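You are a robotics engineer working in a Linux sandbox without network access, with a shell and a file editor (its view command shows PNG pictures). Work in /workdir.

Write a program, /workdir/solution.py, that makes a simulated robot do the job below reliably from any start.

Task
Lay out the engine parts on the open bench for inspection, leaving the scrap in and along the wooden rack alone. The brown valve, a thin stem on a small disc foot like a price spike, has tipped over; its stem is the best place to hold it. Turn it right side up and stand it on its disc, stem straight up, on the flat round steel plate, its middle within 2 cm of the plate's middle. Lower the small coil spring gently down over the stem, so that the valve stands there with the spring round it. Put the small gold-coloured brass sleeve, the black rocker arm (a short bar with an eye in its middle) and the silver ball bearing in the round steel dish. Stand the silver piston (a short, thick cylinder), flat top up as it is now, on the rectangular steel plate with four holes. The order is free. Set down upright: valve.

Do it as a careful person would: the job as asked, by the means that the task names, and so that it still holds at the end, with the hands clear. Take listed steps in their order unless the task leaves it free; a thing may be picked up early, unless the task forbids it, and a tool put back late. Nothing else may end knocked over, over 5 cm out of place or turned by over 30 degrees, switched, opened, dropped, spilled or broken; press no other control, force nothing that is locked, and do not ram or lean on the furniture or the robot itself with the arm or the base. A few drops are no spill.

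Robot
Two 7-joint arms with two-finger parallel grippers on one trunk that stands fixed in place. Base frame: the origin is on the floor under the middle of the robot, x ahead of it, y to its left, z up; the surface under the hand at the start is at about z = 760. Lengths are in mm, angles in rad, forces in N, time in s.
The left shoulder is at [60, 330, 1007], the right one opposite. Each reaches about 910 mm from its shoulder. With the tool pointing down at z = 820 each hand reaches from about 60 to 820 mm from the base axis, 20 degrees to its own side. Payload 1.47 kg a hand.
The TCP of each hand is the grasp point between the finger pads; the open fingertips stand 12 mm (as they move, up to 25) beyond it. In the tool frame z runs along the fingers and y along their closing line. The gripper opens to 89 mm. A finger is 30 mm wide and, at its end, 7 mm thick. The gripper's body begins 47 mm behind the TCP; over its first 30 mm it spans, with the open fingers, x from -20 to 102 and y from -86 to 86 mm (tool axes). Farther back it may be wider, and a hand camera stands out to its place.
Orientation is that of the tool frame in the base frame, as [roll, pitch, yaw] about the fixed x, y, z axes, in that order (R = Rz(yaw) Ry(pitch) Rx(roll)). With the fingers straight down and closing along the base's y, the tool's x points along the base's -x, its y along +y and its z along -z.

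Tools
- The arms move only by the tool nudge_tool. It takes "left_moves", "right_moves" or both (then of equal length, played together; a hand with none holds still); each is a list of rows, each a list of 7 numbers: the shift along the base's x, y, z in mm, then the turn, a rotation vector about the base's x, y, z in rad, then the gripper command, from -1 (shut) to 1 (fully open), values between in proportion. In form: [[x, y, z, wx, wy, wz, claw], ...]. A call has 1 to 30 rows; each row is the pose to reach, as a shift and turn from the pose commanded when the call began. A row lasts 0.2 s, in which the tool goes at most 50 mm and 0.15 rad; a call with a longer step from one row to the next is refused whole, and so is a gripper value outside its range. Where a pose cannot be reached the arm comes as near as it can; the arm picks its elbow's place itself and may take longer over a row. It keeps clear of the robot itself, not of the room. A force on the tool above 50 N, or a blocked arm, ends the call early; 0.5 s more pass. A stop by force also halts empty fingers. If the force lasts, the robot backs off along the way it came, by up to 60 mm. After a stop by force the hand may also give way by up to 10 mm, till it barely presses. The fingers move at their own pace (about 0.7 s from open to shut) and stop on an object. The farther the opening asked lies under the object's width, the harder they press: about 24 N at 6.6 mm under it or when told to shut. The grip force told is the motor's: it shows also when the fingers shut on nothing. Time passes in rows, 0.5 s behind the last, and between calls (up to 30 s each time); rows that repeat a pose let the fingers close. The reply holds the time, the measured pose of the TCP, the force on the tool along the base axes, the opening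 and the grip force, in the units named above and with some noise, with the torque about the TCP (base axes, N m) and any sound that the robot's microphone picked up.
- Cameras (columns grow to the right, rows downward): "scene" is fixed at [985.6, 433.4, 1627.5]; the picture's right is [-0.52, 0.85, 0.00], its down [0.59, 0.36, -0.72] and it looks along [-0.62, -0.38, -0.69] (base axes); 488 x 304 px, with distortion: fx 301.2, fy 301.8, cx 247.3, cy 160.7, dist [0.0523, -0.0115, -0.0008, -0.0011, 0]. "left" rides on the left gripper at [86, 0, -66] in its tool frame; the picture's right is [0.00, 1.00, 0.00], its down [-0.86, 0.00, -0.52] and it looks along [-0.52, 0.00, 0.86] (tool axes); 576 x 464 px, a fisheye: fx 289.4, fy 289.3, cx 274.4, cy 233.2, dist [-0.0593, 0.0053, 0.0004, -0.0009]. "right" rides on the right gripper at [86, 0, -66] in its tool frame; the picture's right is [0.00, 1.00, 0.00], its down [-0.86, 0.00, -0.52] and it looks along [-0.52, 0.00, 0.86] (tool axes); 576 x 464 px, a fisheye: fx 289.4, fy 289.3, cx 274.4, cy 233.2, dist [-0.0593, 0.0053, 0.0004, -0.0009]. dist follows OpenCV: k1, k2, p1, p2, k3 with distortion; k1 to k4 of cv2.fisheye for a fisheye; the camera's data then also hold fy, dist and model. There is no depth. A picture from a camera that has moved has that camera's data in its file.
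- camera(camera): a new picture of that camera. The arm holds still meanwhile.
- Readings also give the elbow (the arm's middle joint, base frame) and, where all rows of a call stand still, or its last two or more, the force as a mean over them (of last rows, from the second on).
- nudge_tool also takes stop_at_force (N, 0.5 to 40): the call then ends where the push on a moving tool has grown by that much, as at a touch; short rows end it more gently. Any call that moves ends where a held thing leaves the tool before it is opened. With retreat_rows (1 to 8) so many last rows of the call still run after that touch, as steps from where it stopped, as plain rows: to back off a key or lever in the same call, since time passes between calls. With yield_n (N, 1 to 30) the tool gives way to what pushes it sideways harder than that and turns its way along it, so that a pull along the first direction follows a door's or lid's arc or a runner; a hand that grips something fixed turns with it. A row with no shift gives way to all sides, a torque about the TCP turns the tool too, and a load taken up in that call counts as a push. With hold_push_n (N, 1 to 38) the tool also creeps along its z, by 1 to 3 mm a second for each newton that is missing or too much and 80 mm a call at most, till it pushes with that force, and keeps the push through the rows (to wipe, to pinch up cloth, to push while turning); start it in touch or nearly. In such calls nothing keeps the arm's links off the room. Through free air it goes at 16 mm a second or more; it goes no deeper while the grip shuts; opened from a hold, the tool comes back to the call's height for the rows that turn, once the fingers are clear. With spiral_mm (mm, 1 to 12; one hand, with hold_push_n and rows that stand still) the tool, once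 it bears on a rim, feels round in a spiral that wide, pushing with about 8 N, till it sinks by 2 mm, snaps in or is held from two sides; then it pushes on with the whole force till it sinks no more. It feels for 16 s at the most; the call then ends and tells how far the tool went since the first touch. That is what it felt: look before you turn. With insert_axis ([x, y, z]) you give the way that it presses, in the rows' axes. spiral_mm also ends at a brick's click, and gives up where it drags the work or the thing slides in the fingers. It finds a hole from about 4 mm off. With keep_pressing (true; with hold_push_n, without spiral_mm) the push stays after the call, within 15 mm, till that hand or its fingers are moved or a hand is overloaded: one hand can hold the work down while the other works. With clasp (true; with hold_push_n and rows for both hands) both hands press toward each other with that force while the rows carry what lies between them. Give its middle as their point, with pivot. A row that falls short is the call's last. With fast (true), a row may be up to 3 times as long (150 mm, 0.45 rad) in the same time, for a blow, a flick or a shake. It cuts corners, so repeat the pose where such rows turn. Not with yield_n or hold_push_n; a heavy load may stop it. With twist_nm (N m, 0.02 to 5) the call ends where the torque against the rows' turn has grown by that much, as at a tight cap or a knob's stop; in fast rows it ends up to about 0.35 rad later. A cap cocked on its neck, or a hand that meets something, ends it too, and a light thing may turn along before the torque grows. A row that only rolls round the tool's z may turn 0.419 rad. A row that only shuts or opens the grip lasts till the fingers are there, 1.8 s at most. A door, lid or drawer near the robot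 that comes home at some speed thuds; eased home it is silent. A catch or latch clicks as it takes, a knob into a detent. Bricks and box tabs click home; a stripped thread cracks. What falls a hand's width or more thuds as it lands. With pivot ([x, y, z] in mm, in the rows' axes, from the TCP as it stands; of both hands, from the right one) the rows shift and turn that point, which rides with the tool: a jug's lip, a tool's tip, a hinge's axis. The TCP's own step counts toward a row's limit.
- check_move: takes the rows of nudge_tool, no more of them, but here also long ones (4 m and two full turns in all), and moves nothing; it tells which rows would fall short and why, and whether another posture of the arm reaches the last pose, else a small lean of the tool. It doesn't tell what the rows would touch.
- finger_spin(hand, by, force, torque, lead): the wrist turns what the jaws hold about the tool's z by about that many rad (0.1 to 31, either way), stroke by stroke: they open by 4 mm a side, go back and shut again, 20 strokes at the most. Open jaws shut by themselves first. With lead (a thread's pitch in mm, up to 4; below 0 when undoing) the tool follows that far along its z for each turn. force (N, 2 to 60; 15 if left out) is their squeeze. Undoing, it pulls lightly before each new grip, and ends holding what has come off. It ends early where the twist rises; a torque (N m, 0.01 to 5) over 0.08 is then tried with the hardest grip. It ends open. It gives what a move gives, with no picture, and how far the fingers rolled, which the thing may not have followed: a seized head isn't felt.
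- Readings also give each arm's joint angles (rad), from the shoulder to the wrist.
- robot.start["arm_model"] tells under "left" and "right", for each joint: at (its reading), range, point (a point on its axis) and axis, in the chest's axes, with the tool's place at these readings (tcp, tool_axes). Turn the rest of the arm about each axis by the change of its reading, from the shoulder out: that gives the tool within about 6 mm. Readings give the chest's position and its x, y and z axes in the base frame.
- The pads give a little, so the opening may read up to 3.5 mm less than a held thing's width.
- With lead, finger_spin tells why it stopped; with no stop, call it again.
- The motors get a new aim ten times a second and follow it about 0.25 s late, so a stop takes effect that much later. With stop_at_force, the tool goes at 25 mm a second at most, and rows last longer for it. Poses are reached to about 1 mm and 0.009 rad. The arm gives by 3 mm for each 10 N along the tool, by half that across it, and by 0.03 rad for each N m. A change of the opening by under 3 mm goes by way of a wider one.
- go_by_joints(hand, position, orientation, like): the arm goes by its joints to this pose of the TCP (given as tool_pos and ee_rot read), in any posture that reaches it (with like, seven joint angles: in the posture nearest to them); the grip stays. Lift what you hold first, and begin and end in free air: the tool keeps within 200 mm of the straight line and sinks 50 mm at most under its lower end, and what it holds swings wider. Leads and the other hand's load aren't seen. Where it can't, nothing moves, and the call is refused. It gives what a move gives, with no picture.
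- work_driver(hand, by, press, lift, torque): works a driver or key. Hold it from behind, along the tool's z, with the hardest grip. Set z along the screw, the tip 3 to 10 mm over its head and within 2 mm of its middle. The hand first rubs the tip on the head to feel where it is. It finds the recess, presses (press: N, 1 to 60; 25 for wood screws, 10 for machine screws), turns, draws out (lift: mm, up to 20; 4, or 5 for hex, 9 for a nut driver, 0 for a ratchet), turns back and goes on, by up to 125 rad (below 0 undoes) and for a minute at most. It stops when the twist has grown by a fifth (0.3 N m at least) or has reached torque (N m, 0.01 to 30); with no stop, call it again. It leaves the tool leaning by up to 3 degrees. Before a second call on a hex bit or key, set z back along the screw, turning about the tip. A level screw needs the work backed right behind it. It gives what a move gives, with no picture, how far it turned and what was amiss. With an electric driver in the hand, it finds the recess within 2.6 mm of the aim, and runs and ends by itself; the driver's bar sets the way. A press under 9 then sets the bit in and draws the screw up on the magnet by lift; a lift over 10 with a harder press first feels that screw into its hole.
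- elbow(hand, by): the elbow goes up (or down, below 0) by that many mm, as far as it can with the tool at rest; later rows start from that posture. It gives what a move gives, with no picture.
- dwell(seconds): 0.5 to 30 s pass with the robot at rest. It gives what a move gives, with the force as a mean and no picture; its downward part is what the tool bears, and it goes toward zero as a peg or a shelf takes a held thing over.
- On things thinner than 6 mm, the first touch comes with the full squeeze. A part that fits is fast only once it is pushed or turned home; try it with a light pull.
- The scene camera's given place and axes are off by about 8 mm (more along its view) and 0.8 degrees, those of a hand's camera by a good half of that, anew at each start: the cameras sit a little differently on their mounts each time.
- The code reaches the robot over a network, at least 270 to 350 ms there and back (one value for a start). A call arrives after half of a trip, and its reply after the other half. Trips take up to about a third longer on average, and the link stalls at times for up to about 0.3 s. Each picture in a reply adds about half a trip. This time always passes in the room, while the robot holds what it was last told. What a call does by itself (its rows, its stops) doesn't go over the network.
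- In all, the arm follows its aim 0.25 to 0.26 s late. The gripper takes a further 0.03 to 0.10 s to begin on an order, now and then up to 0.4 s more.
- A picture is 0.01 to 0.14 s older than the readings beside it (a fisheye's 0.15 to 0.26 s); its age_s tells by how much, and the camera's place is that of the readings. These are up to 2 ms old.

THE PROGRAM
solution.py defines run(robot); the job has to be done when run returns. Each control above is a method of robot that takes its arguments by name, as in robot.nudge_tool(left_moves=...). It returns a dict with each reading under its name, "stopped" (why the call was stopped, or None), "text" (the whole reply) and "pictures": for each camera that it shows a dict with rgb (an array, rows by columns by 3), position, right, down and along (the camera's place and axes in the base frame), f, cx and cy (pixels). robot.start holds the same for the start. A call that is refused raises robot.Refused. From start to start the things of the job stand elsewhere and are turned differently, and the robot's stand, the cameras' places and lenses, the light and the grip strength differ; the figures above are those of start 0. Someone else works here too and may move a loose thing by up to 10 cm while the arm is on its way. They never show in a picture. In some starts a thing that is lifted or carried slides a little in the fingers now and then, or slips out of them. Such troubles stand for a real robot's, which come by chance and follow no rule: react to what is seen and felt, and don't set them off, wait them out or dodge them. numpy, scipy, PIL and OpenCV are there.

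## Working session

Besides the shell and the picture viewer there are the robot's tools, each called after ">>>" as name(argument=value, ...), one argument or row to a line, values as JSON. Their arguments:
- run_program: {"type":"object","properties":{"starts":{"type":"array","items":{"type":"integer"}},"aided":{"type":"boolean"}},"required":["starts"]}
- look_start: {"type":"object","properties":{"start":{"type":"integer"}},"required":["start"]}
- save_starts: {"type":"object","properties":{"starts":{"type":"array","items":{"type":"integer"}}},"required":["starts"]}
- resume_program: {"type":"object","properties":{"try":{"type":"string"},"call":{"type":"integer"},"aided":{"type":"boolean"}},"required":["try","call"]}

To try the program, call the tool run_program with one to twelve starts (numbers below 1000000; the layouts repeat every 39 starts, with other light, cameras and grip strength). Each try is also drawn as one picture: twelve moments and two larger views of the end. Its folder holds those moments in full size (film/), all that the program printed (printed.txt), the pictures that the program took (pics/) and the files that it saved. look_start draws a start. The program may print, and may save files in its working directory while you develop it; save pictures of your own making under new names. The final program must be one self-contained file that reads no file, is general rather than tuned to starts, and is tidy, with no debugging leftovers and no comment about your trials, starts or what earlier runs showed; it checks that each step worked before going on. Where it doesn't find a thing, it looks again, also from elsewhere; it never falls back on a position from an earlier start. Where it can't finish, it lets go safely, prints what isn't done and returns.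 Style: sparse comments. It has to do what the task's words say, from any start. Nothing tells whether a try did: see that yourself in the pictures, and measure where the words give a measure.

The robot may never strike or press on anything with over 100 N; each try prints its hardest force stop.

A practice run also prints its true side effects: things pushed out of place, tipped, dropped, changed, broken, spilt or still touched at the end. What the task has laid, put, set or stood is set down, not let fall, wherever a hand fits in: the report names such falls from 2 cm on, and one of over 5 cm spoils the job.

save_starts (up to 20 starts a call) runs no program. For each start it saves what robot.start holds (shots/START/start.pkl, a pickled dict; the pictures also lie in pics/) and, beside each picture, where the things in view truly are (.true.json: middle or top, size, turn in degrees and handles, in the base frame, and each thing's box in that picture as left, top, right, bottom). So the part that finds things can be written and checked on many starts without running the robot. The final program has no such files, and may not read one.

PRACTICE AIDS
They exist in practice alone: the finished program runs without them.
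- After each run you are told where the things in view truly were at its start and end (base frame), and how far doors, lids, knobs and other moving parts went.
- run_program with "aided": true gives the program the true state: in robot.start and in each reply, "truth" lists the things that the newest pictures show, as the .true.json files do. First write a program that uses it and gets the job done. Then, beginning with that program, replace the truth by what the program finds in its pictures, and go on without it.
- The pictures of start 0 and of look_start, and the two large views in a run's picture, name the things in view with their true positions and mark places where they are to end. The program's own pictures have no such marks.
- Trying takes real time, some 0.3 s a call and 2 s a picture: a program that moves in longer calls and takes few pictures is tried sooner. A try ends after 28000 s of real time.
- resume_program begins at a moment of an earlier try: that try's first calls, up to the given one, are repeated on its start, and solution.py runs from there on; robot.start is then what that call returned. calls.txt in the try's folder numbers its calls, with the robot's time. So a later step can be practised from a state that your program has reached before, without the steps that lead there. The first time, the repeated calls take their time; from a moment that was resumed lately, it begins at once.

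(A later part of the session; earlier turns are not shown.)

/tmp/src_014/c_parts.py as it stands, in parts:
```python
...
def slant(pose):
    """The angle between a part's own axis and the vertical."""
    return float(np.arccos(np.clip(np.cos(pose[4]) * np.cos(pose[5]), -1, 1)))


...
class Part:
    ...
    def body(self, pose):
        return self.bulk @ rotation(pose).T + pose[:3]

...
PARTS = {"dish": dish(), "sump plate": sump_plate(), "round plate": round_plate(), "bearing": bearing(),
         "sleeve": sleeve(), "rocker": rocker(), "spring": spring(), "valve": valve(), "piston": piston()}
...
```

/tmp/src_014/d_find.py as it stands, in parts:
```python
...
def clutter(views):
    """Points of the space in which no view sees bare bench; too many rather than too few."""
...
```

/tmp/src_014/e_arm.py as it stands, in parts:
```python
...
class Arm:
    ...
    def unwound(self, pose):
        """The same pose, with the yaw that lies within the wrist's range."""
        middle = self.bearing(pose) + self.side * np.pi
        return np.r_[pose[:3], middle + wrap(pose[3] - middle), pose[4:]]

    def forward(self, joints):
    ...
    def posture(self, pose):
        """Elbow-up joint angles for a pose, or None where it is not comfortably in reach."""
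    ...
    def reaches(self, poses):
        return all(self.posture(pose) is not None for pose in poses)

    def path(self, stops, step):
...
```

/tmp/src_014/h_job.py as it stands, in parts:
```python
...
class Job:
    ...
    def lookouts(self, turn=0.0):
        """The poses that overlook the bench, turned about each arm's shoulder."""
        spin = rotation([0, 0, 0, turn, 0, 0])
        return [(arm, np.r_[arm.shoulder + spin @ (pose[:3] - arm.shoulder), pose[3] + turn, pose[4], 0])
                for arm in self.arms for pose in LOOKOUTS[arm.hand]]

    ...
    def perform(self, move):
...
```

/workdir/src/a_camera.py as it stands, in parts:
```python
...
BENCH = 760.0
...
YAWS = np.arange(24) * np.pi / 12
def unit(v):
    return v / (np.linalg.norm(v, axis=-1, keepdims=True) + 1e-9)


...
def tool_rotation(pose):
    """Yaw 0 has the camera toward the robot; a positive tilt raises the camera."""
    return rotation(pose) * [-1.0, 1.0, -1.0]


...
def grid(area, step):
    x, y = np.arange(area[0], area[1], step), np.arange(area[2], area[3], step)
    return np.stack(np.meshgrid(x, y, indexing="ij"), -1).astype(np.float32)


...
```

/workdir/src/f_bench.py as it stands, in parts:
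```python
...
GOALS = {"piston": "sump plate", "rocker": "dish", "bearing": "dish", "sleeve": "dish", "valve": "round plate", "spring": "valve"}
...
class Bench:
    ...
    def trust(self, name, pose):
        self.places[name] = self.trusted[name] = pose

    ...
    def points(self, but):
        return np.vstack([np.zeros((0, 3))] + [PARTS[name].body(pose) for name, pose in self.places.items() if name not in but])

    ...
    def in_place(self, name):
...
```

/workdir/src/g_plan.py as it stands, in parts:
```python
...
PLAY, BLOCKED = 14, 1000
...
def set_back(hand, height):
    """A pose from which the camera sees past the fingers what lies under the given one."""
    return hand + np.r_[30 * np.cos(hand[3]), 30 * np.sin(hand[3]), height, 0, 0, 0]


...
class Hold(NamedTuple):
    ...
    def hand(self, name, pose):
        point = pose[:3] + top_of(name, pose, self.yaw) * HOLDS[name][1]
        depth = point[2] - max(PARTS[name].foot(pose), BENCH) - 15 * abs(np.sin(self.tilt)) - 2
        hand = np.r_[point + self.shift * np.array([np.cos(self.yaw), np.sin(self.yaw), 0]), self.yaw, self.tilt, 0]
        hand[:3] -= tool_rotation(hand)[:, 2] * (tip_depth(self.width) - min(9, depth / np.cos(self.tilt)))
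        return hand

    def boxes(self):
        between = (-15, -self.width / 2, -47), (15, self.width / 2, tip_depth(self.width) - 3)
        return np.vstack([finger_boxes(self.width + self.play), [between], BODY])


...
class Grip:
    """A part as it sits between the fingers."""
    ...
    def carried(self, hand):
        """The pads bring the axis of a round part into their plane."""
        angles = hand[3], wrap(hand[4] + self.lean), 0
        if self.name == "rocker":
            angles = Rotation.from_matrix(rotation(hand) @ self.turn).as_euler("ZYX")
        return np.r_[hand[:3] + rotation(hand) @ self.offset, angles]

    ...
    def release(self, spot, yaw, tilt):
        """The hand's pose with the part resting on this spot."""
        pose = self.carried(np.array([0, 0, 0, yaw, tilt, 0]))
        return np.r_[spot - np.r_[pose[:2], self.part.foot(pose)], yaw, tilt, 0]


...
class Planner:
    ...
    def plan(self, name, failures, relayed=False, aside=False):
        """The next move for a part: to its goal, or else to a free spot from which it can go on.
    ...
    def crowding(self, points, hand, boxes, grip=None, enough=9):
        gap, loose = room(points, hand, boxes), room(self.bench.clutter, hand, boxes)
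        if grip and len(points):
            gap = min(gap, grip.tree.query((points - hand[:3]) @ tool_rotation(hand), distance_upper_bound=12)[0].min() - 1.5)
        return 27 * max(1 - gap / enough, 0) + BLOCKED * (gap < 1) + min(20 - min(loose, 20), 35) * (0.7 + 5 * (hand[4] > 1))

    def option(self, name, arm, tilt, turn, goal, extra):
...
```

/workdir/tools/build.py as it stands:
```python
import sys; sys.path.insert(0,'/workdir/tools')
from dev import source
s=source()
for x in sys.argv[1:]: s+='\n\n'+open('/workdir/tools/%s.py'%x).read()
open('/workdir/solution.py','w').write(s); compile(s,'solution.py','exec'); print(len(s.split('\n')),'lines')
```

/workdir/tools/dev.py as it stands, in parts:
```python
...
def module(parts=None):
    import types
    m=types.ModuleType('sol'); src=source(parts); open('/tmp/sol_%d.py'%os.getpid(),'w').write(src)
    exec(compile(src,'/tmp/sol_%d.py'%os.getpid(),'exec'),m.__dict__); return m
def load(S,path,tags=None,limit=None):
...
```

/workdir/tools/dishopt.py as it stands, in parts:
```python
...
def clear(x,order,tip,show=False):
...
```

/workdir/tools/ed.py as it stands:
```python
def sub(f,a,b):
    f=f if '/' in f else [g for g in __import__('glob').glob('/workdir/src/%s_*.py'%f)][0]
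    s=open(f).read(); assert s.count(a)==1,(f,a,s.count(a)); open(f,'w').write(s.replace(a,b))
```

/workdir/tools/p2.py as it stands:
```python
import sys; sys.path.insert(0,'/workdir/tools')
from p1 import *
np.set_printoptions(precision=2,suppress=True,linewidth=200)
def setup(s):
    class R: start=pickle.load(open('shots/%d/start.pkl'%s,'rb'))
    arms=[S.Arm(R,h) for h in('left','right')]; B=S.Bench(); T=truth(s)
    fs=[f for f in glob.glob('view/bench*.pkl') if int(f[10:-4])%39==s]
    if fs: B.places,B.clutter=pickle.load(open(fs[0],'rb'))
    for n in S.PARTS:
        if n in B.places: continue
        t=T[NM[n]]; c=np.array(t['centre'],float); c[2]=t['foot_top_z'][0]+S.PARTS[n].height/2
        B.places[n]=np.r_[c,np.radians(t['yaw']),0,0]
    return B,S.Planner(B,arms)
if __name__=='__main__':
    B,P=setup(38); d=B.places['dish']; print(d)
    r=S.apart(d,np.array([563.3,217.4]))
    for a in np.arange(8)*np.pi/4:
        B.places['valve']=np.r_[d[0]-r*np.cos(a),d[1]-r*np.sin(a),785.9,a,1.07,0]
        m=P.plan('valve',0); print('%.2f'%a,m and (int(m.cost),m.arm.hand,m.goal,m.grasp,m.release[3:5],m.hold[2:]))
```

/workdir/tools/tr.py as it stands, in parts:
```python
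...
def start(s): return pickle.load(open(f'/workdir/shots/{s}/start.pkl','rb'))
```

View /workdir/view/s.png

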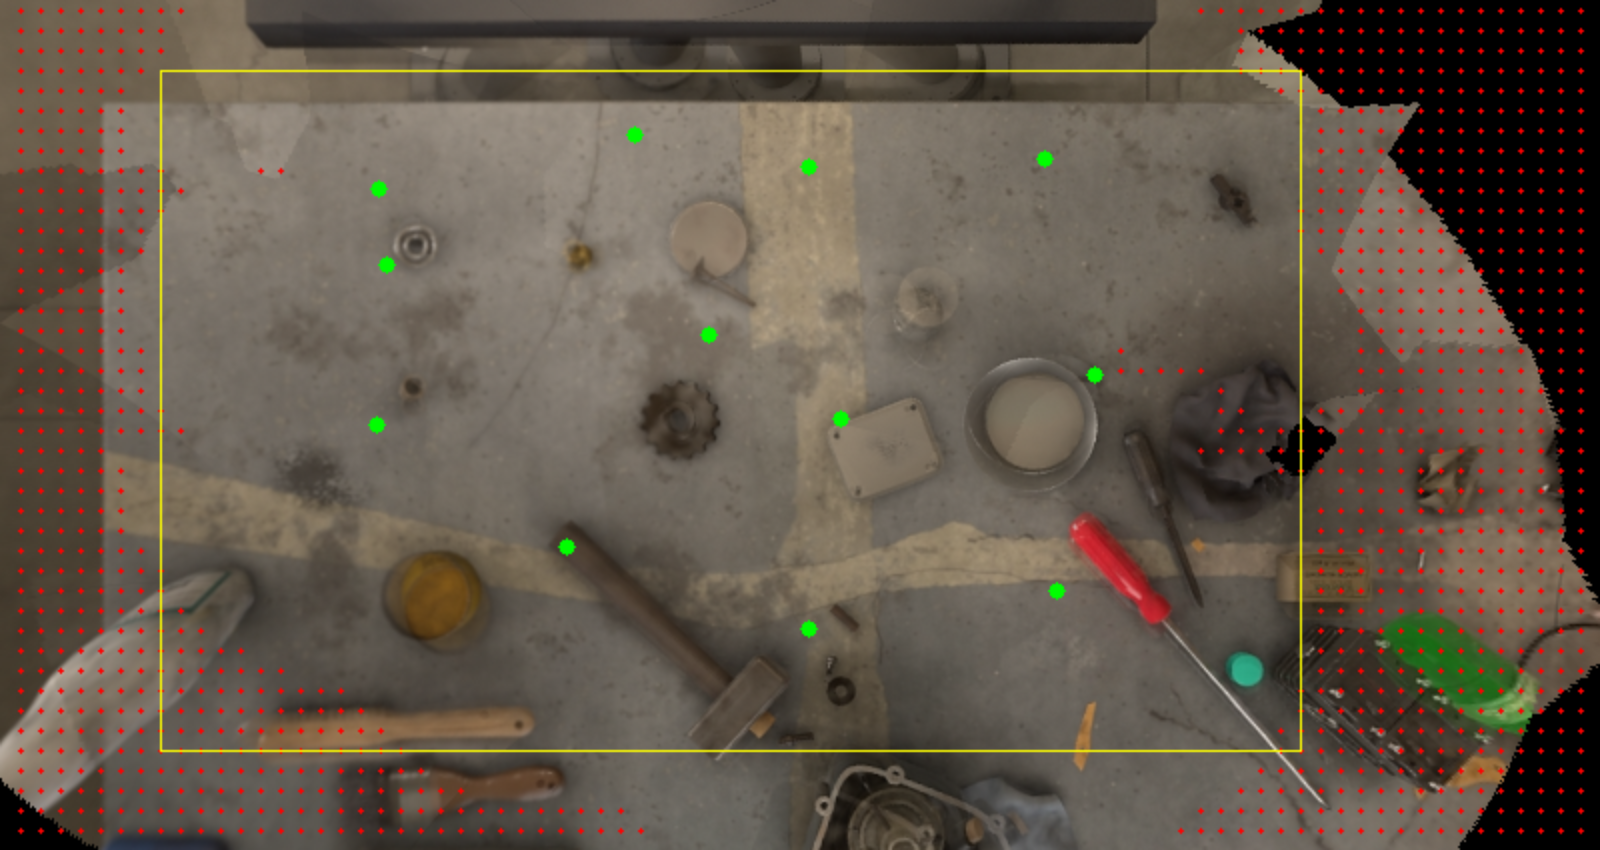

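```bash
cd /workdir; export OMP_NUM_THREADS=1 OPENBLAS_NUM_THREADS=1; python3 - <<'E'
import sys; sys.path.insert(0,'tools')
from ed import sub
sub('a','AREA = (220.0, 900.0, -540.0, 600.0)','AREA = (220.0, 920.0, -570.0, 690.0)')
sub('f','CELLS = grid((265, 860, -520, 580), 5)','CELLS = grid((265, 880, -540, 660), 5)')
sub('h','''(330, 400, 990, 1.2, 0.3), (500, 440, 990, 2.1, 0.4),
             (700, 360, 990, 3.1, 0.5), (740, 120, 990, 2.9, 0.5), (540, 170, 990, 2.4, 0.5)],''','''(330, 400, 990, 1.2, 0.3), (500, 440, 990, 2.1, 0.4), (410, 470, 990, 4.3, 0.45),
             (700, 360, 990, 3.1, 0.5), (740, 120, 990, 2.9, 0.5), (540, 170, 990, 2.4, 0.5)],''')
E
cat > /tmp/t.py <<'E'
import sys; sys.path.insert(0,'/workdir/tools')
from dev import *
S=module(); np.set_printoptions(precision=2,suppress=True,linewidth=200)
class R: start=pickle.load(open('shots/16/start.pkl','rb'))
j=S.Job(R)
for t in (0,.2,-.17):
    for a,p in j.lookouts(t):
        if a.hand=='left':
            q=a.posture(p); print(t,p,q, p[:3]+S.tool_rotation(p)@[86,0,-66], None if q is None else a.forward(q)[2][[3,4],:].ravel())
E
python3 /tmp/t.py; ls view/bench*.pkl | wc -l; ls view/bench*.pkl | tr '\n' ' '
```

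```text
0 [ 380.   130.  1000.     0.3    0.2    0. ] [ 0.47 -0.22  0.    2.16  0.14  1.35 -2.41] [ 312.01  108.97 1081.77] [  49.94  335.32 1304.5   359.07  176.72 1253.3 ]
0 [330.  400.  990.    1.2   0.3   0. ] [-0.43 -0.5   0.    2.43  0.21  1.44 -2.42] [ 307.3   341.6  1078.47] [ -26.51  290.47 1289.08  290.03  435.4  1242.85]
0 [500.  440.  990.    2.1   0.4   0. ] [-0.43 -0.11  0.    2.14  0.45  1.11 -1.67] [ 527.01  393.81 1084.28] [  78.64  338.53 1304.02  389.42  479.11 1220.41]
0 [410.   470.   990.     4.3    0.45   0.  ] [-0.21 -0.53  0.    2.57 -0.47  0.89  1.22] [ 429.53  514.65 1086.84] [ -41.67  308.92 1285.99  291.9   378.4  1200.92]
0 [700.  360.  990.    3.1   0.5   0. ] [-0.06  0.24  0.    1.86  0.09  0.54 -0.16] [ 743.79  358.18 1089.15] [ 181.65  336.85 1278.67  515.31  355.28 1170.62]
0 [740.  120.  990.    2.9   0.5   0. ] [ 0.31  0.48  0.    1.51 -0.05  0.64  0.1 ] [ 782.56  109.51 1089.15] [ 234.39  275.07 1241.97  562.23  171.48 1170.36]
0 [540.  170.  990.    2.4   0.5   0. ] [ 0.27 -0.16  0.    2.32  0.42  0.58 -0.78] [ 572.32  140.39 1089.15] [  64.51  328.91 1304.69  381.62  242.64 1180.85]
0.2 [ 413.37  197.55 1000.      0.5     0.2     0.  ] [ 0.27 -0.22  0.    2.16  0.14  1.35 -2.41] [ 350.91  163.43 1081.77] [  49.1   333.2  1304.5   383.58  239.17 1253.3 ]
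0.2 [310.73 452.23 990.     1.4    0.3    0.  ] [-0.63 -0.5   0.    2.43  0.21  1.44 -2.42] [ 300.08  390.49 1078.47] [ -16.91  274.06 1289.08  264.53  478.98 1242.85]
0.2 [469.39 525.21 990.     2.3    0.4    0.  ] [-0.63 -0.11  0.    2.14  0.45  1.11 -1.67] [ 505.05  485.31 1084.28] [  76.59  342.05 1304.02  353.25  541.57 1220.41]
0.2 [375.23 536.73 990.     4.5    0.45   0.  ] [-0.41 -0.53  0.    2.57 -0.47  0.89  1.22] [ 385.5   584.37 1086.84] [ -35.44  289.13 1285.99  277.68  423.49 1200.92]
0.2 [681.3  486.54 990.     3.3    0.5    0.  ] [-0.26  0.24  0.    1.86  0.09  0.54 -0.16] [ 724.58  493.45 1089.15] [ 177.88  360.87 1278.67  501.23  445.22 1170.62]
0.2 [768.18 259.27 990.     3.1    0.5    0.  ] [ 0.11  0.48  0.    1.51 -0.05  0.64  0.1 ] [ 811.98  257.45 1089.15] [ 241.84  310.8  1241.97  583.73  274.41 1170.36]
0.2 [562.24 268.54 990.     2.6    0.5    0.  ] [ 0.07 -0.16  0.    2.32  0.42  0.58 -0.78] [ 599.8   245.94 1089.15] [  64.66  329.82 1304.69  392.59  308.27 1180.85]
-0.17 [ 341.54   78.76 1000.      0.13    0.2     0.  ] [ 0.64 -0.22  0.    2.16  0.14  1.35 -2.41] [ 270.96   69.53 1081.77] [  50.97  336.96 1304.5   328.81  128.34 1253.3 ]
-0.17 [337.94 353.32 990.     1.03   0.3    0.  ] [-0.26 -0.5   0.    2.43  0.21  1.44 -2.42] [ 305.68  299.61 1078.47] [ -31.96  305.69 1289.08  304.54  394.97 1242.85]
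-0.17 [512.25 363.99 990.     1.93   0.4    0.  ] [-0.26 -0.11  0.    2.14  0.45  1.11 -1.67] [ 531.06  313.89 1084.28] [  79.8   335.26 1304.02  409.89  421.24 1220.41]
-0.17 [428.63 408.78 990.     4.13   0.45   0.  ] [-0.04 -0.53  0.    2.57 -0.47  0.89  1.22] [ 455.43  449.48 1086.84] [ -43.79  326.43 1285.99  296.73  338.48 1200.92]
-0.17 [695.84 251.3  990.     2.93   0.5    0.  ] [ 0.11  0.24  0.    1.86  0.09  0.54 -0.16] [ 738.69  242.1  1089.15] [ 181.04  316.19 1278.67  513.    277.9  1170.62]
-0.17 [694.66   8.   990.     2.73   0.5    0.  ] [ 0.48  0.48  0.    1.51 -0.05  0.64  0.1 ] [ 734.82   -9.54 1089.15] [ 222.57  246.37 1241.97  528.16   88.81 1170.36]
-0.17 [506.    91.11 990.     2.23   0.5    0.  ] [ 0.44 -0.16  0.    2.32  0.42  0.58 -0.78] [ 532.84   56.46 1089.15] [  64.25  328.18 1304.69  362.2   189.5  1180.85]
28
view/bench0.pkl view/bench1.pkl view/bench13.pkl view/bench16.pkl view/bench18.pkl view/bench23.pkl view/bench27.pkl view/bench29.pkl view/bench33.pkl view/bench35.pkl view/bench39.pkl view/bench40.pkl view/bench41.pkl view/bench43.pkl view/bench46.pkl view/bench47.pkl view/bench50.pkl view/bench53.pkl view/bench54.pkl view/bench56.pkl view/bench57.pkl view/bench58.pkl view/bench59.pkl view/bench6.pkl view/bench60.pkl view/bench61.pkl view/bench63.pkl view/bench7.pkl 
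```

```bash
cd /workdir; export OMP_NUM_THREADS=1 OPENBLAS_NUM_THREADS=1; python3 - <<'E'
import sys; sys.path.insert(0,'tools')
from ed import sub
sub('h','(410, 470, 990, 4.3, 0.45)','(390, 510, 990, 4.3, 0.45)')
E
cat > tools/p3.py <<'E'
import sys; sys.path.insert(0,'/workdir/tools')
from p2 import *
from scipy.spatial import cKDTree
def trial(k):
    s=k%39; rng=np.random.default_rng(k); B,P=setup(s); moved=''
    for n in rng.permutation(list(S.PARTS))[:4]:
        n=str(n); pts=np.vstack([B.points([n]),B.clutter[B.clutter[:,2]<775]]); tree=cKDTree(pts[:,:2]); front=S.apart
        for _ in range(50):
            a=rng.uniform(0,6.28); q=B.places[n]+np.r_[rng.uniform(65,100)*np.array([np.cos(a),np.sin(a)]),0,rng.uniform(-.3,.3),0,0]
            if q[0]>265+S.PARTS[n].radius*.6 and q[0]<830 and tree.query(S.PARTS[n].body(q)[:,:2])[0].min()>10 and S.slant(q)<.1:
                q[2]=760+S.PARTS[n].height/2; B.places[n]=q; moved+=' %s(%d,%d)'%(n[:3],*q[:2]); break
    out=''; rel=set(); bad=False
    for k2 in range(14):
        todo=[n for n in S.GOALS if not B.in_place(n) and (n!='spring' or B.in_place('valve'))]
        if not todo: break
        for n in todo:
            m=P.plan(n,0,n in rel)
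            if m and m.cost<1000: break
            out+=' [%s %s]'%(n[:3],m and int(m.cost))
        else: out+=' STUCK'; bad=True; break
        g=S.Grip(n,B.places[n],m.grasp,m.hold.width); B.places[n]=g.carried(m.release)
        rel=rel|{n} if not m.goal and abs(m.release[4]-m.grasp[4])<.1 else rel-{n}
        out+=' %s%s%s%d'%(n[:3],m.arm.hand[0].upper(),'>' if m.goal else '~',m.cost); bad|=m.cost>90
    return ('%d'%k+moved+' :'+out) if bad or k2>9 else None
if __name__=='__main__':
    from multiprocessing import Pool
    with Pool(2) as Q:
        for o in Q.imap(trial,range(int(sys.argv[1]),int(sys.argv[2]))):
            if o: print(o,flush=True)
E
time timeout 570 python3 tools/p3.py 0 78
```

```text
4 dis(427,177) sum(562,208) rou(470,3) : pisL~143 pisL~37 pisL>0 rocL>2 beaR>0 sleL>7 valR~40 valL>0 sprR~33 sprL>0
8 dis(482,301) bea(536,-280) roc(468,485) : pisL~40 pisL>0 rocL>23 beaR~41 beaL>2 sleL>20 valR~37 valL>0 sprL~33 sprL>1
19 roc(454,161) dis(632,111) rou(418,33) : pisL~50 pisL>8 rocL>1 beaL>0 sleR~38 sleL>5 valR~60 valL>0 sprL~30 sprL>0
43 rou(485,18) roc(417,520) : pisL~141 pisL~60 pisL>1 rocL>4 beaR~42 beaL>1 sleL>16 valR~34 valL>0 sprR~32 sprL>0
47 dis(546,328) rou(372,-19) : pisL~40 pisL>0 rocL>2 beaR~46 beaL>2 sleL>16 valR~36 valR>0 sprL~40 sprL>0
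55 sum(602,94) spr(463,-339) dis(641,278) : pisL>0 rocL>11 beaR~44 beaL>8 sleL>26 valL~157 valR>22 sprR>0
58 dis(623,155) rou(379,170) bea(434,-35) : pisL~51 pisL>8 rocL>0 beaL>3 sleR~38 sleL>43 valR~143 valL>17 sprL~30 sprL>0
real	6m36.872s
user	11m26.395s
sys	0m4.093s
```

```bash
cd /workdir; python3 tools/build.py; cp solution.py /tmp/clean_017.py
```

```text
1438 lines
```

>>> run_program(
  starts=[211,209,210,212,213,214,215,216,217,218],
)

```text
start 211: the program ran to its end; ended at 451 s after 201 calls; force stops 0; side effects: none; picture: runs/017_start211/film.png
truly, at the start (base frame, mm): burnt valve middle [438.0, 25.0, 771.0], turned -22.0 degrees; thrust plate middle [390.0, 9.0, 763.0], turned 139.0 degrees; valve spring middle [540.0, -291.0, 778.0], turned -178.0 degrees; brass bush middle [405.0, -119.0, 770.0], turned 93.0 degrees; steel parts dish middle [571.0, 335.0, 773.0], turned -6.0 degrees; rocker arm middle [350.0, 529.0, 771.0], turned 38.0 degrees; piston middle [464.0, 216.0, 782.0], turned 126.0 degrees; sump plate middle [600.0, 184.0, 764.0], turned -70.0 degrees; ball bearing middle [395.0, -286.0, 766.0], turned 70.0 degrees
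truly, at the end (base frame, mm): burnt valve middle [388.0, 9.0, 801.0], turned 12.0 degrees; thrust plate middle [390.0, 9.0, 763.0], turned 139.0 degrees; valve spring middle [388.0, 11.0, 787.0], turned -171.0 degrees; brass bush middle [595.0, 332.0, 774.0], turned 133.0 degrees; steel parts dish middle [571.0, 335.0, 773.0], turned -6.0 degrees; rocker arm middle [559.0, 309.0, 775.0], turned -24.0 degrees; piston middle [600.0, 184.0, 790.0], turned 126.0 degrees; sump plate middle [600.0, 184.0, 764.0], turned -70.0 degrees; ball bearing middle [564.0, 354.0, 770.0], turned 59.0 degrees
truly, parts that move: carton flap turns from 0 (shut) to 150 (open) degrees: -0 at the start, -0 to -0 on the way, -0 at the end; degreaser spray bottle trigger turns from 0 (shut) to 20 (open) degrees: -0 at the start, -0 to -0 on the way, -0 at the end; alternator pulley turns from 0 (shut) to 360 (open) degrees: -0 at the start, -0 to -0 on the way, -0 at the end
Looking again: the bearing is not where it was
All parts are laid out.

start 209: the program ran to its end; ended at 356 s after 160 calls; force stops 0; side effects: none; picture: runs/017_start209/film.png
truly, at the start (base frame, mm): burnt valve middle [407.0, -20.0, 795.0], turned -90.0 degrees; thrust plate middle [330.0, 95.0, 763.0], turned -179.0 degrees; valve spring middle [436.0, -265.0, 778.0], turned -53.0 degrees; brass bush middle [459.0, -16.0, 770.0], turned 115.0 degrees; steel parts dish middle [305.0, 381.0, 773.0], turned -2.0 degrees; rocker arm middle [456.0, 117.0, 771.0], turned 30.0 degrees; piston middle [603.0, 292.0, 782.0], turned -66.0 degrees; sump plate middle [590.0, 133.0, 764.0], turned 92.0 degrees; ball bearing middle [456.0, -156.0, 766.0], turned -18.0 degrees
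truly, at the end (base frame, mm): burnt valve middle [332.0, 96.0, 801.0], turned -90.0 degrees; thrust plate middle [330.0, 95.0, 763.0], turned -179.0 degrees; valve spring middle [333.0, 96.0, 787.0], turned -53.0 degrees; brass bush middle [320.0, 402.0, 774.0], turned 15.0 degrees; steel parts dish middle [308.0, 379.0, 773.0], turned -1.0 degrees; rocker arm middle [325.0, 360.0, 775.0], turned 40.0 degrees; piston middle [590.0, 134.0, 790.0], turned -66.0 degrees; sump plate middle [590.0, 133.0, 764.0], turned 92.0 degrees; ball bearing middle [287.0, 382.0, 770.0], turned 18.0 degrees
truly, parts that move: carton flap turns from 0 (shut) to 150 (open) degrees: -0 at the start, -0 to -0 on the way, -0 at the end; degreaser spray bottle trigger turns from 0 (shut) to 20 (open) degrees: -0 at the start, -0 to -0 on the way, -0 at the end
All parts are laid out.

start 210: the program ran to its end; ended at 351 s after 156 calls; force stops 0; side effects: none; picture: runs/017_start210/film.png
truly, at the start (base frame, mm): burnt valve middle [407.0, -120.0, 795.0], turned -90.0 degrees; thrust plate middle [319.0, -137.0, 763.0], turned 176.0 degrees; valve spring middle [562.0, -47.0, 778.0], turned 160.0 degrees; brass bush middle [350.0, -248.0, 770.0], turned 86.0 degrees; steel parts dish middle [353.0, 18.0, 773.0], turned -157.0 degrees; rocker arm middle [391.0, 336.0, 771.0], turned 55.0 degrees; piston middle [648.0, 200.0, 782.0], turned -66.0 degrees; sump plate middle [603.0, 89.0, 764.0], turned -108.0 degrees; ball bearing middle [341.0, -380.0, 766.0], turned 2.0 degrees
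truly, at the end (base frame, mm): burnt valve middle [320.0, -138.0, 801.0], turned 1.0 degrees; thrust plate middle [319.0, -137.0, 763.0], turned 176.0 degrees; valve spring middle [320.0, -136.0, 787.0], turned -126.0 degrees; brass bush middle [366.0, 40.0, 774.0], turned 96.0 degrees; steel parts dish middle [356.0, 17.0, 773.0], turned -156.0 degrees; rocker arm middle [378.0, 0.0, 775.0], turned 49.0 degrees; piston middle [603.0, 90.0, 790.0], turned -66.0 degrees; sump plate middle [603.0, 89.0, 764.0], turned -108.0 degrees; ball bearing middle [335.0, 17.0, 770.0], turned -12.0 degrees; alternator pulley middle [247.0, 816.0, 878.0], turned to -0.0 degrees (shut 0.0, open 360.0); alternator middle [258.0, 820.0, 812.0], turned -68.0 degrees; dark oily rag middle [586.0, 447.0, 770.0]
truly, parts that move: alternator pulley turns from 0 (shut) to 360 (open) degrees: -0 at the start, -0 to -0 on the way, -0 at the end; carton flap turns from 0 (shut) to 150 (open) degrees: -0 at the start, -0 to -0 on the way, -0 at the end
All parts are laid out.

start 212: the program ran to its end; ended at 408 s after 179 calls; force stops 0; side effects: none; picture: runs/017_start212/film.png
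truly, at the start (base frame, mm): burnt valve middle [407.0, -70.0, 795.0], turned -90.0 degrees; thrust plate middle [312.0, -20.0, 763.0], turned -92.0 degrees; valve spring middle [443.0, -175.0, 778.0], turned 31.0 degrees; brass bush middle [393.0, -28.0, 770.0], turned 69.0 degrees; steel parts dish middle [513.0, 225.0, 773.0], turned -131.0 degrees; rocker arm middle [431.0, 360.0, 771.0], turned 50.0 degrees; piston middle [448.0, 65.0, 782.0], turned -29.0 degrees; sump plate middle [692.0, 151.0, 764.0], turned -83.0 degrees; ball bearing middle [401.0, -275.0, 766.0], turned 100.0 degrees
truly, at the end (base frame, mm): burnt valve middle [313.0, -18.0, 801.0], turned -71.0 degrees; thrust plate middle [312.0, -20.0, 763.0], turned -92.0 degrees; valve spring middle [312.0, -18.0, 787.0], turned 112.0 degrees; brass bush middle [504.0, 199.0, 774.0], turned 34.0 degrees; steel parts dish middle [513.0, 224.0, 773.0], turned -130.0 degrees; rocker arm middle [496.0, 238.0, 775.0], turned 51.0 degrees; piston middle [692.0, 151.0, 790.0], turned -29.0 degrees; sump plate middle [692.0, 151.0, 764.0], turned -83.0 degrees; ball bearing middle [533.0, 221.0, 770.0], turned 141.0 degrees; alternator pulley middle [247.0, 866.0, 878.0], turned to -0.0 degrees (shut 0.0, open 360.0)
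truly, parts that move: alternator pulley turns from 0 (shut) to 360 (open) degrees: -0 at the start, -0 to -0 on the way, -0 at the end; carton flap turns from 0 (shut) to 150 (open) degrees: -0 at the start, -0 to -0 on the way, -0 at the end; degreaser spray bottle trigger turns from 0 (shut) to 20 (open) degrees: -0 at the start, -0 to -0 on the way, -0 at the end
All parts are laid out.

start 213: the program ran to its end; ended at 422 s after 180 calls; force stops 0; side effects: none; picture: runs/017_start213/film.png
truly, at the start (base frame, mm): burnt valve middle [407.0, -20.0, 795.0], turned -90.0 degrees; thrust plate middle [376.0, 65.0, 763.0], turned -106.0 degrees; valve spring middle [509.0, 49.0, 778.0], turned -77.0 degrees; brass bush middle [363.0, -112.0, 770.0], turned -130.0 degrees; steel parts dish middle [452.0, 257.0, 773.0], turned 125.0 degrees; rocker arm middle [282.0, 320.0, 771.0], turned -87.0 degrees; piston middle [703.0, 260.0, 782.0], turned 118.0 degrees; sump plate middle [602.0, 270.0, 764.0], turned 97.0 degrees; ball bearing middle [366.0, -39.0, 766.0], turned 152.0 degrees
truly, at the end (base frame, mm): burnt valve middle [377.0, 65.0, 801.0], turned -90.0 degrees; thrust plate middle [376.0, 65.0, 763.0], turned -106.0 degrees; valve spring middle [378.0, 65.0, 787.0], turned -67.0 degrees; brass bush middle [444.0, 281.0, 774.0], turned 178.0 degrees; steel parts dish middle [452.0, 257.0, 773.0], turned 125.0 degrees; rocker arm middle [477.0, 259.0, 775.0], turned -85.0 degrees; piston middle [602.0, 269.0, 790.0], turned 118.0 degrees; sump plate middle [602.0, 270.0, 764.0], turned 97.0 degrees; ball bearing middle [436.0, 243.0, 770.0], turned 137.0 degrees
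truly, parts that move: carton flap turns from 0 (shut) to 150 (open) degrees: -0 at the start, -0 to -0 on the way, -0 at the end; degreaser spray bottle trigger turns from 0 (shut) to 20 (open) degrees: -0 at the start, -0 to -0 on the way, -0 at the end
Looking again: the sleeve slipped out of the fingers
All parts are laid out.

start 214: the program ran to its end; ended at 381 s after 173 calls; force stops 0; side effects: none; picture: runs/017_start214/film.png
truly, at the start (base frame, mm): burnt valve middle [457.0, -70.0, 795.0], turned -90.0 degrees; thrust plate middle [371.0, 99.0, 763.0], turned 62.0 degrees; valve spring middle [363.0, -96.0, 778.0], turned -108.0 degrees; brass bush middle [532.0, -39.0, 770.0], turned -162.0 degrees; steel parts dish middle [568.0, 91.0, 773.0], turned -75.0 degrees; rocker arm middle [473.0, 252.0, 771.0], turned -10.0 degrees; piston middle [643.0, 256.0, 782.0], turned 146.0 degrees; sump plate middle [780.0, 209.0, 764.0], turned 132.0 degrees; ball bearing middle [494.0, -99.0, 766.0], turned -91.0 degrees
truly, at the end (base frame, mm): burnt valve middle [372.0, 101.0, 801.0], turned -90.0 degrees; thrust plate middle [371.0, 99.0, 763.0], turned 62.0 degrees; valve spring middle [373.0, 101.0, 787.0], turned -111.0 degrees; brass bush middle [541.0, 86.0, 774.0], turned -138.0 degrees; steel parts dish middle [567.0, 91.0, 773.0], turned -75.0 degrees; rocker arm middle [572.0, 116.0, 775.0], turned -17.0 degrees; piston middle [779.0, 209.0, 790.0], turned 146.0 degrees; sump plate middle [780.0, 209.0, 764.0], turned 132.0 degrees; ball bearing middle [575.0, 73.0, 770.0], turned -98.0 degrees
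truly, parts that move: alternator pulley turns from 0 (shut) to 360 (open) degrees: -0 at the start, -0 to -0 on the way, -0 at the end; carton flap turns from 0 (shut) to 150 (open) degrees: -0 at the start, -0 to -0 on the way, -0 at the end
Looking again: the bearing slipped out of the fingers
All parts are laid out.

start 215: the program ran to its end; ended at 703 s after 295 calls; force stops 0; side effects: none; picture: runs/017_start215/film.png
truly, at the start (base frame, mm): burnt valve middle [407.0, -70.0, 795.0], turned -90.0 degrees; thrust plate middle [458.0, 60.0, 763.0], turned 69.0 degrees; valve spring middle [415.0, -277.0, 778.0], turned -134.0 degrees; brass bush middle [279.0, 79.0, 770.0], turned -1.0 degrees; steel parts dish middle [398.0, 274.0, 773.0], turned 39.0 degrees; rocker arm middle [280.0, 286.0, 771.0], turned 98.0 degrees; piston middle [574.0, 28.0, 782.0], turned 6.0 degrees; sump plate middle [656.0, 173.0, 764.0], turned 162.0 degrees; ball bearing middle [310.0, -204.0, 766.0], turned 118.0 degrees
truly, at the end (base frame, mm): burnt valve middle [459.0, 61.0, 801.0], turned -57.0 degrees; thrust plate middle [458.0, 60.0, 763.0], turned 69.0 degrees; valve spring middle [458.0, 61.0, 787.0], turned -125.0 degrees; brass bush middle [409.0, 251.0, 774.0], turned -15.0 degrees; steel parts dish middle [396.0, 274.0, 773.0], turned 39.0 degrees; rocker arm middle [374.0, 269.0, 775.0], turned 103.0 degrees; piston middle [656.0, 172.0, 790.0], turned 5.0 degrees; sump plate middle [656.0, 173.0, 764.0], turned 162.0 degrees; ball bearing middle [409.0, 289.0, 770.0], turned 134.0 degrees; alternator pulley middle [247.0, 866.0, 878.0], turned to -0.0 degrees (shut 0.0, open 360.0); dark oily rag middle [586.0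, 497.0, 770.0]
truly, parts that move: alternator pulley turns from 0 (shut) to 360 (open) degrees: -0 at the start, -0 to -0 on the way, -0 at the end; carton flap turns from 0 (shut) to 150 (open) degrees: -0 at the start, -0 to -0 on the way, -0 at the end; degreaser spray bottle trigger turns from 0 (shut) to 20 (open) degrees: -0 at the start, -0 to -0 on the way, -0 at the end
Looking again: the bearing slipped out of the fingers
Looking again: the bearing is not where it was
Looking again: the valve slipped out of the fingers
Looking again: the valve slipped out of the fingers
All parts are laid out.

start 216: the program ran to its end; ended at 430 s after 194 calls; force stops 0; side effects: none; picture: runs/017_start216/film.png
truly, at the start (base frame, mm): burnt valve middle [407.0, -120.0, 795.0], turned -90.0 degrees; thrust plate middle [328.0, -7.0, 763.0], turned 82.0 degrees; valve spring middle [417.0, -164.0, 778.0], turned 22.0 degrees; brass bush middle [528.0, 60.0, 770.0], turned 156.0 degrees; steel parts dish middle [476.0, 229.0, 773.0], turned 166.0 degrees; rocker arm middle [341.0, 382.0, 771.0], turned -23.0 degrees; piston middle [444.0, -6.0, 782.0], turned 41.0 degrees; sump plate middle [615.0, 80.0, 764.0], turned 176.0 degrees; ball bearing middle [530.0, -286.0, 766.0], turned -87.0 degrees
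truly, at the end (base frame, mm): burnt valve middle [328.0, -6.0, 801.0], turned -77.0 degrees; thrust plate middle [328.0, -7.0, 763.0], turned 82.0 degrees; valve spring middle [329.0, -6.0, 787.0], turned 23.0 degrees; brass bush middle [498.0, 217.0, 774.0], turned 131.0 degrees; steel parts dish middle [475.0, 228.0, 773.0], turned 166.0 degrees; rocker arm middle [459.0, 210.0, 775.0], turned -42.0 degrees; piston middle [614.0, 80.0, 790.0], turned 41.0 degrees; sump plate middle [615.0, 80.0, 764.0], turned 176.0 degrees; ball bearing middle [476.0, 249.0, 770.0], turned -133.0 degrees; dark oily rag middle [586.0, 447.0, 770.0]
truly, parts that move: alternator pulley turns from 0 (shut) to 360 (open) degrees: -0 at the start, -0 to -0 on the way, -0 at the end; carton flap turns from 0 (shut) to 150 (open) degrees: -0 at the start, -0 to -0 on the way, -0 at the end
Looking again: the rocker is not where it was
All parts are laid out.

start 217: the program ran to its end; ended at 376 s after 167 calls; force stops 0; side effects: none; picture: runs/017_start217/film.png
truly, at the start (base frame, mm): burnt valve middle [407.0, -20.0, 795.0], turned -90.0 degrees; thrust plate middle [293.0, 50.0, 763.0], turned -35.0 degrees; valve spring middle [414.0, -61.0, 778.0], turned -164.0 degrees; brass bush middle [275.0, -195.0, 770.0], turned 112.0 degrees; steel parts dish middle [505.0, 129.0, 773.0], turned 121.0 degrees; rocker arm middle [328.0, 370.0, 771.0], turned -180.0 degrees; piston middle [662.0, 277.0, 782.0], turned 160.0 degrees; sump plate middle [667.0, 158.0, 764.0], turned 3.0 degrees; ball bearing middle [480.0, -280.0, 766.0], turned -30.0 degrees
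truly, at the end (base frame, mm): burnt valve middle [294.0, 51.0, 801.0], turned -90.0 degrees; thrust plate middle [293.0, 50.0, 763.0], turned -35.0 degrees; valve spring middle [294.0, 51.0, 787.0], turned -120.0 degrees; brass bush middle [479.0, 120.0, 774.0], turned 88.0 degrees; steel parts dish middle [504.0, 128.0, 773.0], turned 122.0 degrees; rocker arm middle [504.0, 152.0, 775.0], turned 172.0 degrees; piston middle [667.0, 157.0, 790.0], turned 160.0 degrees; sump plate middle [667.0, 158.0, 764.0], turned 3.0 degrees; ball bearing middle [516.0, 112.0, 770.0], turned -113.0 degrees
truly, parts that move: carton flap turns from 0 (shut) to 150 (open) degrees: -0 at the start, -0 to -0 on the way, -0 at the end; degreaser spray bottle trigger turns from 0 (shut) to 20 (open) degrees: -0 at the start, -0 to -0 on the way, -0 at the end
Looking again: the sleeve is not where it was
All parts are laid out.

start 218: the program ran to its end; ended at 598 s after 260 calls; force stops 0; side effects: none; picture: runs/017_start218/film.png
truly, at the start (base frame, mm): burnt valve middle [457.0, -20.0, 795.0], turned -90.0 degrees; thrust plate middle [471.0, 94.0, 763.0], turned 149.0 degrees; valve spring middle [543.0, -97.0, 778.0], turned 77.0 degrees; brass bush middle [460.0, -266.0, 770.0], turned -22.0 degrees; steel parts dish middle [601.0, 327.0, 773.0], turned 97.0 degrees; rocker arm middle [421.0, 284.0, 771.0], turned 79.0 degrees; piston middle [626.0, -121.0, 782.0], turned -125.0 degrees; sump plate middle [824.0, 252.0, 764.0], turned -19.0 degrees; ball bearing middle [445.0, -149.0, 766.0], turned 64.0 degrees
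truly, at the end (base frame, mm): burnt valve middle [473.0, 92.0, 801.0], turned -90.0 degrees; thrust plate middle [471.0, 94.0, 763.0], turned 149.0 degrees; valve spring middle [474.0, 93.0, 787.0], turned 54.0 degrees; brass bush middle [601.0, 303.0, 774.0], turned -95.0 degrees; steel parts dish middle [599.0, 327.0, 773.0], turned 97.0 degrees; rocker arm middle [575.0, 333.0, 775.0], turned 80.0 degrees; piston middle [824.0, 253.0, 790.0], turned -126.0 degrees; sump plate middle [824.0, 252.0, 764.0], turned -19.0 degrees; ball bearing middle [618.0, 338.0, 770.0], turned -86.0 degrees
truly, parts that move: carton flap turns from 0 (shut) to 150 (open) degrees: -0 at the start, -0 to -0 on the way, -0 at the end; alternator pulley turns from 0 (shut) to 360 (open) degrees: -0 at the start, -0 to -0 on the way, -0 at the end; degreaser spray bottle trigger turns from 0 (shut) to 20 (open) degrees: -0 at the start, -0 to -0 on the way, -0 at the end
Looking again: the bearing is not where it was
Looking again: the bearing slipped out of the fingers
Looking again: the spring slipped out of the fingers
All parts are laid out.
```

```bash
cd /workdir; cat > tools/far.py <<'E'
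def _far():
    FS=Job.first_survey
    def first_survey(j):
        FS(j); P=j.robot; pl=j.planner; B=j.bench; olds={}
        for n,d in (('rocker',(0.05,1)),('bearing',(0,-1)),('spring',(0.3,-1)),('sleeve',(-1,0)),('piston',(1,0))):
            old=B.places[n].copy(); spot=np.r_[old[:2]+98*unit(np.array(d,float)),BENCH]
            front=B.first_places['valve'][0]>440 and 300 or 262
            spot[0]=np.clip(spot[0],front+PARTS[n].radius*.5,850)
            pts=np.vstack([B.points([n]),B.clutter[B.clutter[:,2]<775]])
            if cKDTree(pts[:,:2]).query(spot[:2])[0]<PARTS[n].radius+14 or n=='piston' and old[0]<690 or n=='sleeve' and spot[0]>300 or n=='spring' and old[1]>-300: continue
            done=False
            for a in j.arms:
                for tilt in (0,.2,.35):
                    m=pl.option(n,a,tilt,0,None,0)
                    if done or not m or m.cost>=BLOCKED: continue
                    g=Grip(n,old,m.grasp,m.hold.width)
                    hs=[h for y in YAWS for h in [a.unwound(g.release(spot,y,tilt))] if abs(h[3]-m.grasp[3])<1.2 and a.reaches([h,set_back(h,60)]) and pl.crowding(pts,h,m.hold.boxes())<20]
                    if not hs: continue
                    h=min(hs,key=lambda h:abs(h[3]-m.grasp[3])); P.say('FAR',n,spot)
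                    j.perform(m._replace(release=h,spot=spot)); done=True; olds[n]=old
        for n,o in olds.items():
            if n in B.places: B.trust(n,o)
        for n in GOALS: j.moves[n]=j.failures[n]=0
        j.relayed.clear(); P.say('MESS DONE'); globals()['TIME_LIMIT']=P.last['t']+1200
    Job.first_survey=first_survey
_far()
E
python3 tools/build.py proxy far spy; python3 - <<'E'
import json,glob
for s in range(39):
    T={}
    for f in glob.glob('shots/%d/pics/*.true.json'%s):
        for t in json.load(open(f))['things']: T[t['name']]=t
    c=lambda n:T[n]['centre']
    if c('rocker arm')[1]>450 or c('ball bearing')[1]<-385 or c('valve spring')[1]<-380 or c('piston')[0]>730: print(s,c('rocker arm'),c('ball bearing'),c('valve spring'),c('piston'),c('brass bush'))
E
```

```text
1555 lines
1 [455.0, 220.0, 771.0] [540.0, -410.0, 766.0] [400.0, -178.0, 778.0] [440.0, -55.0, 782.0] [320.0, -122.0, 770.0]
4 [412.0, 425.0, 771.0] [502.0, -394.0, 766.0] [677.0, -324.0, 778.0] [531.0, -54.0, 782.0] [325.0, -156.0, 770.0]
6 [367.0, 260.0, 771.0] [457.0, -294.0, 766.0] [339.0, -100.0, 778.0] [740.0, 213.0, 782.0] [491.0, -216.0, 770.0]
7 [339.0, 172.0, 771.0] [520.0, -388.0, 766.0] [576.0, -392.0, 778.0] [471.0, -77.0, 782.0] [464.0, -228.0, 770.0]
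9 [359.0, 473.0, 771.0] [347.0, -134.0, 766.0] [491.0, -197.0, 778.0] [597.0, 111.0, 782.0] [472.0, 130.0, 770.0]
12 [410.0, 426.0, 771.0] [478.0, -423.0, 766.0] [596.0, 0.0, 778.0] [467.0, -73.0, 782.0] [325.0, -60.0, 770.0]
13 [394.0, 465.0, 771.0] [444.0, -248.0, 766.0] [306.0, -17.0, 778.0] [512.0, 106.0, 782.0] [360.0, -155.0, 770.0]
16 [350.0, 529.0, 771.0] [395.0, -286.0, 766.0] [540.0, -291.0, 778.0] [464.0, 216.0, 782.0] [405.0, -119.0, 770.0]
24 [569.0, 321.0, 771.0] [541.0, -376.0, 766.0] [603.0, -409.0, 778.0] [521.0, 25.0, 782.0] [450.0, -213.0, 770.0]
25 [410.0, 492.0, 771.0] [604.0, -201.0, 766.0] [361.0, -90.0, 778.0] [592.0, -127.0, 782.0] [384.0, -255.0, 770.0]
27 [387.0, 345.0, 771.0] [484.0, -403.0, 766.0] [544.0, 31.0, 778.0] [585.0, -172.0, 782.0] [513.0, -29.0, 770.0]
30 [285.0, 270.0, 771.0] [487.0, -402.0, 766.0] [477.0, 75.0, 778.0] [451.0, -133.0, 782.0] [415.0, -289.0, 770.0]
33 [462.0, 503.0, 771.0] [463.0, -31.0, 766.0] [573.0, -88.0, 778.0] [824.0, 241.0, 782.0] [396.0, -185.0, 770.0]
38 [445.0, 406.0, 771.0] [484.0, -389.0, 766.0] [355.0, 0.0, 778.0] [462.0, -4.0, 782.0] [565.0, 6.0, 770.0]
```

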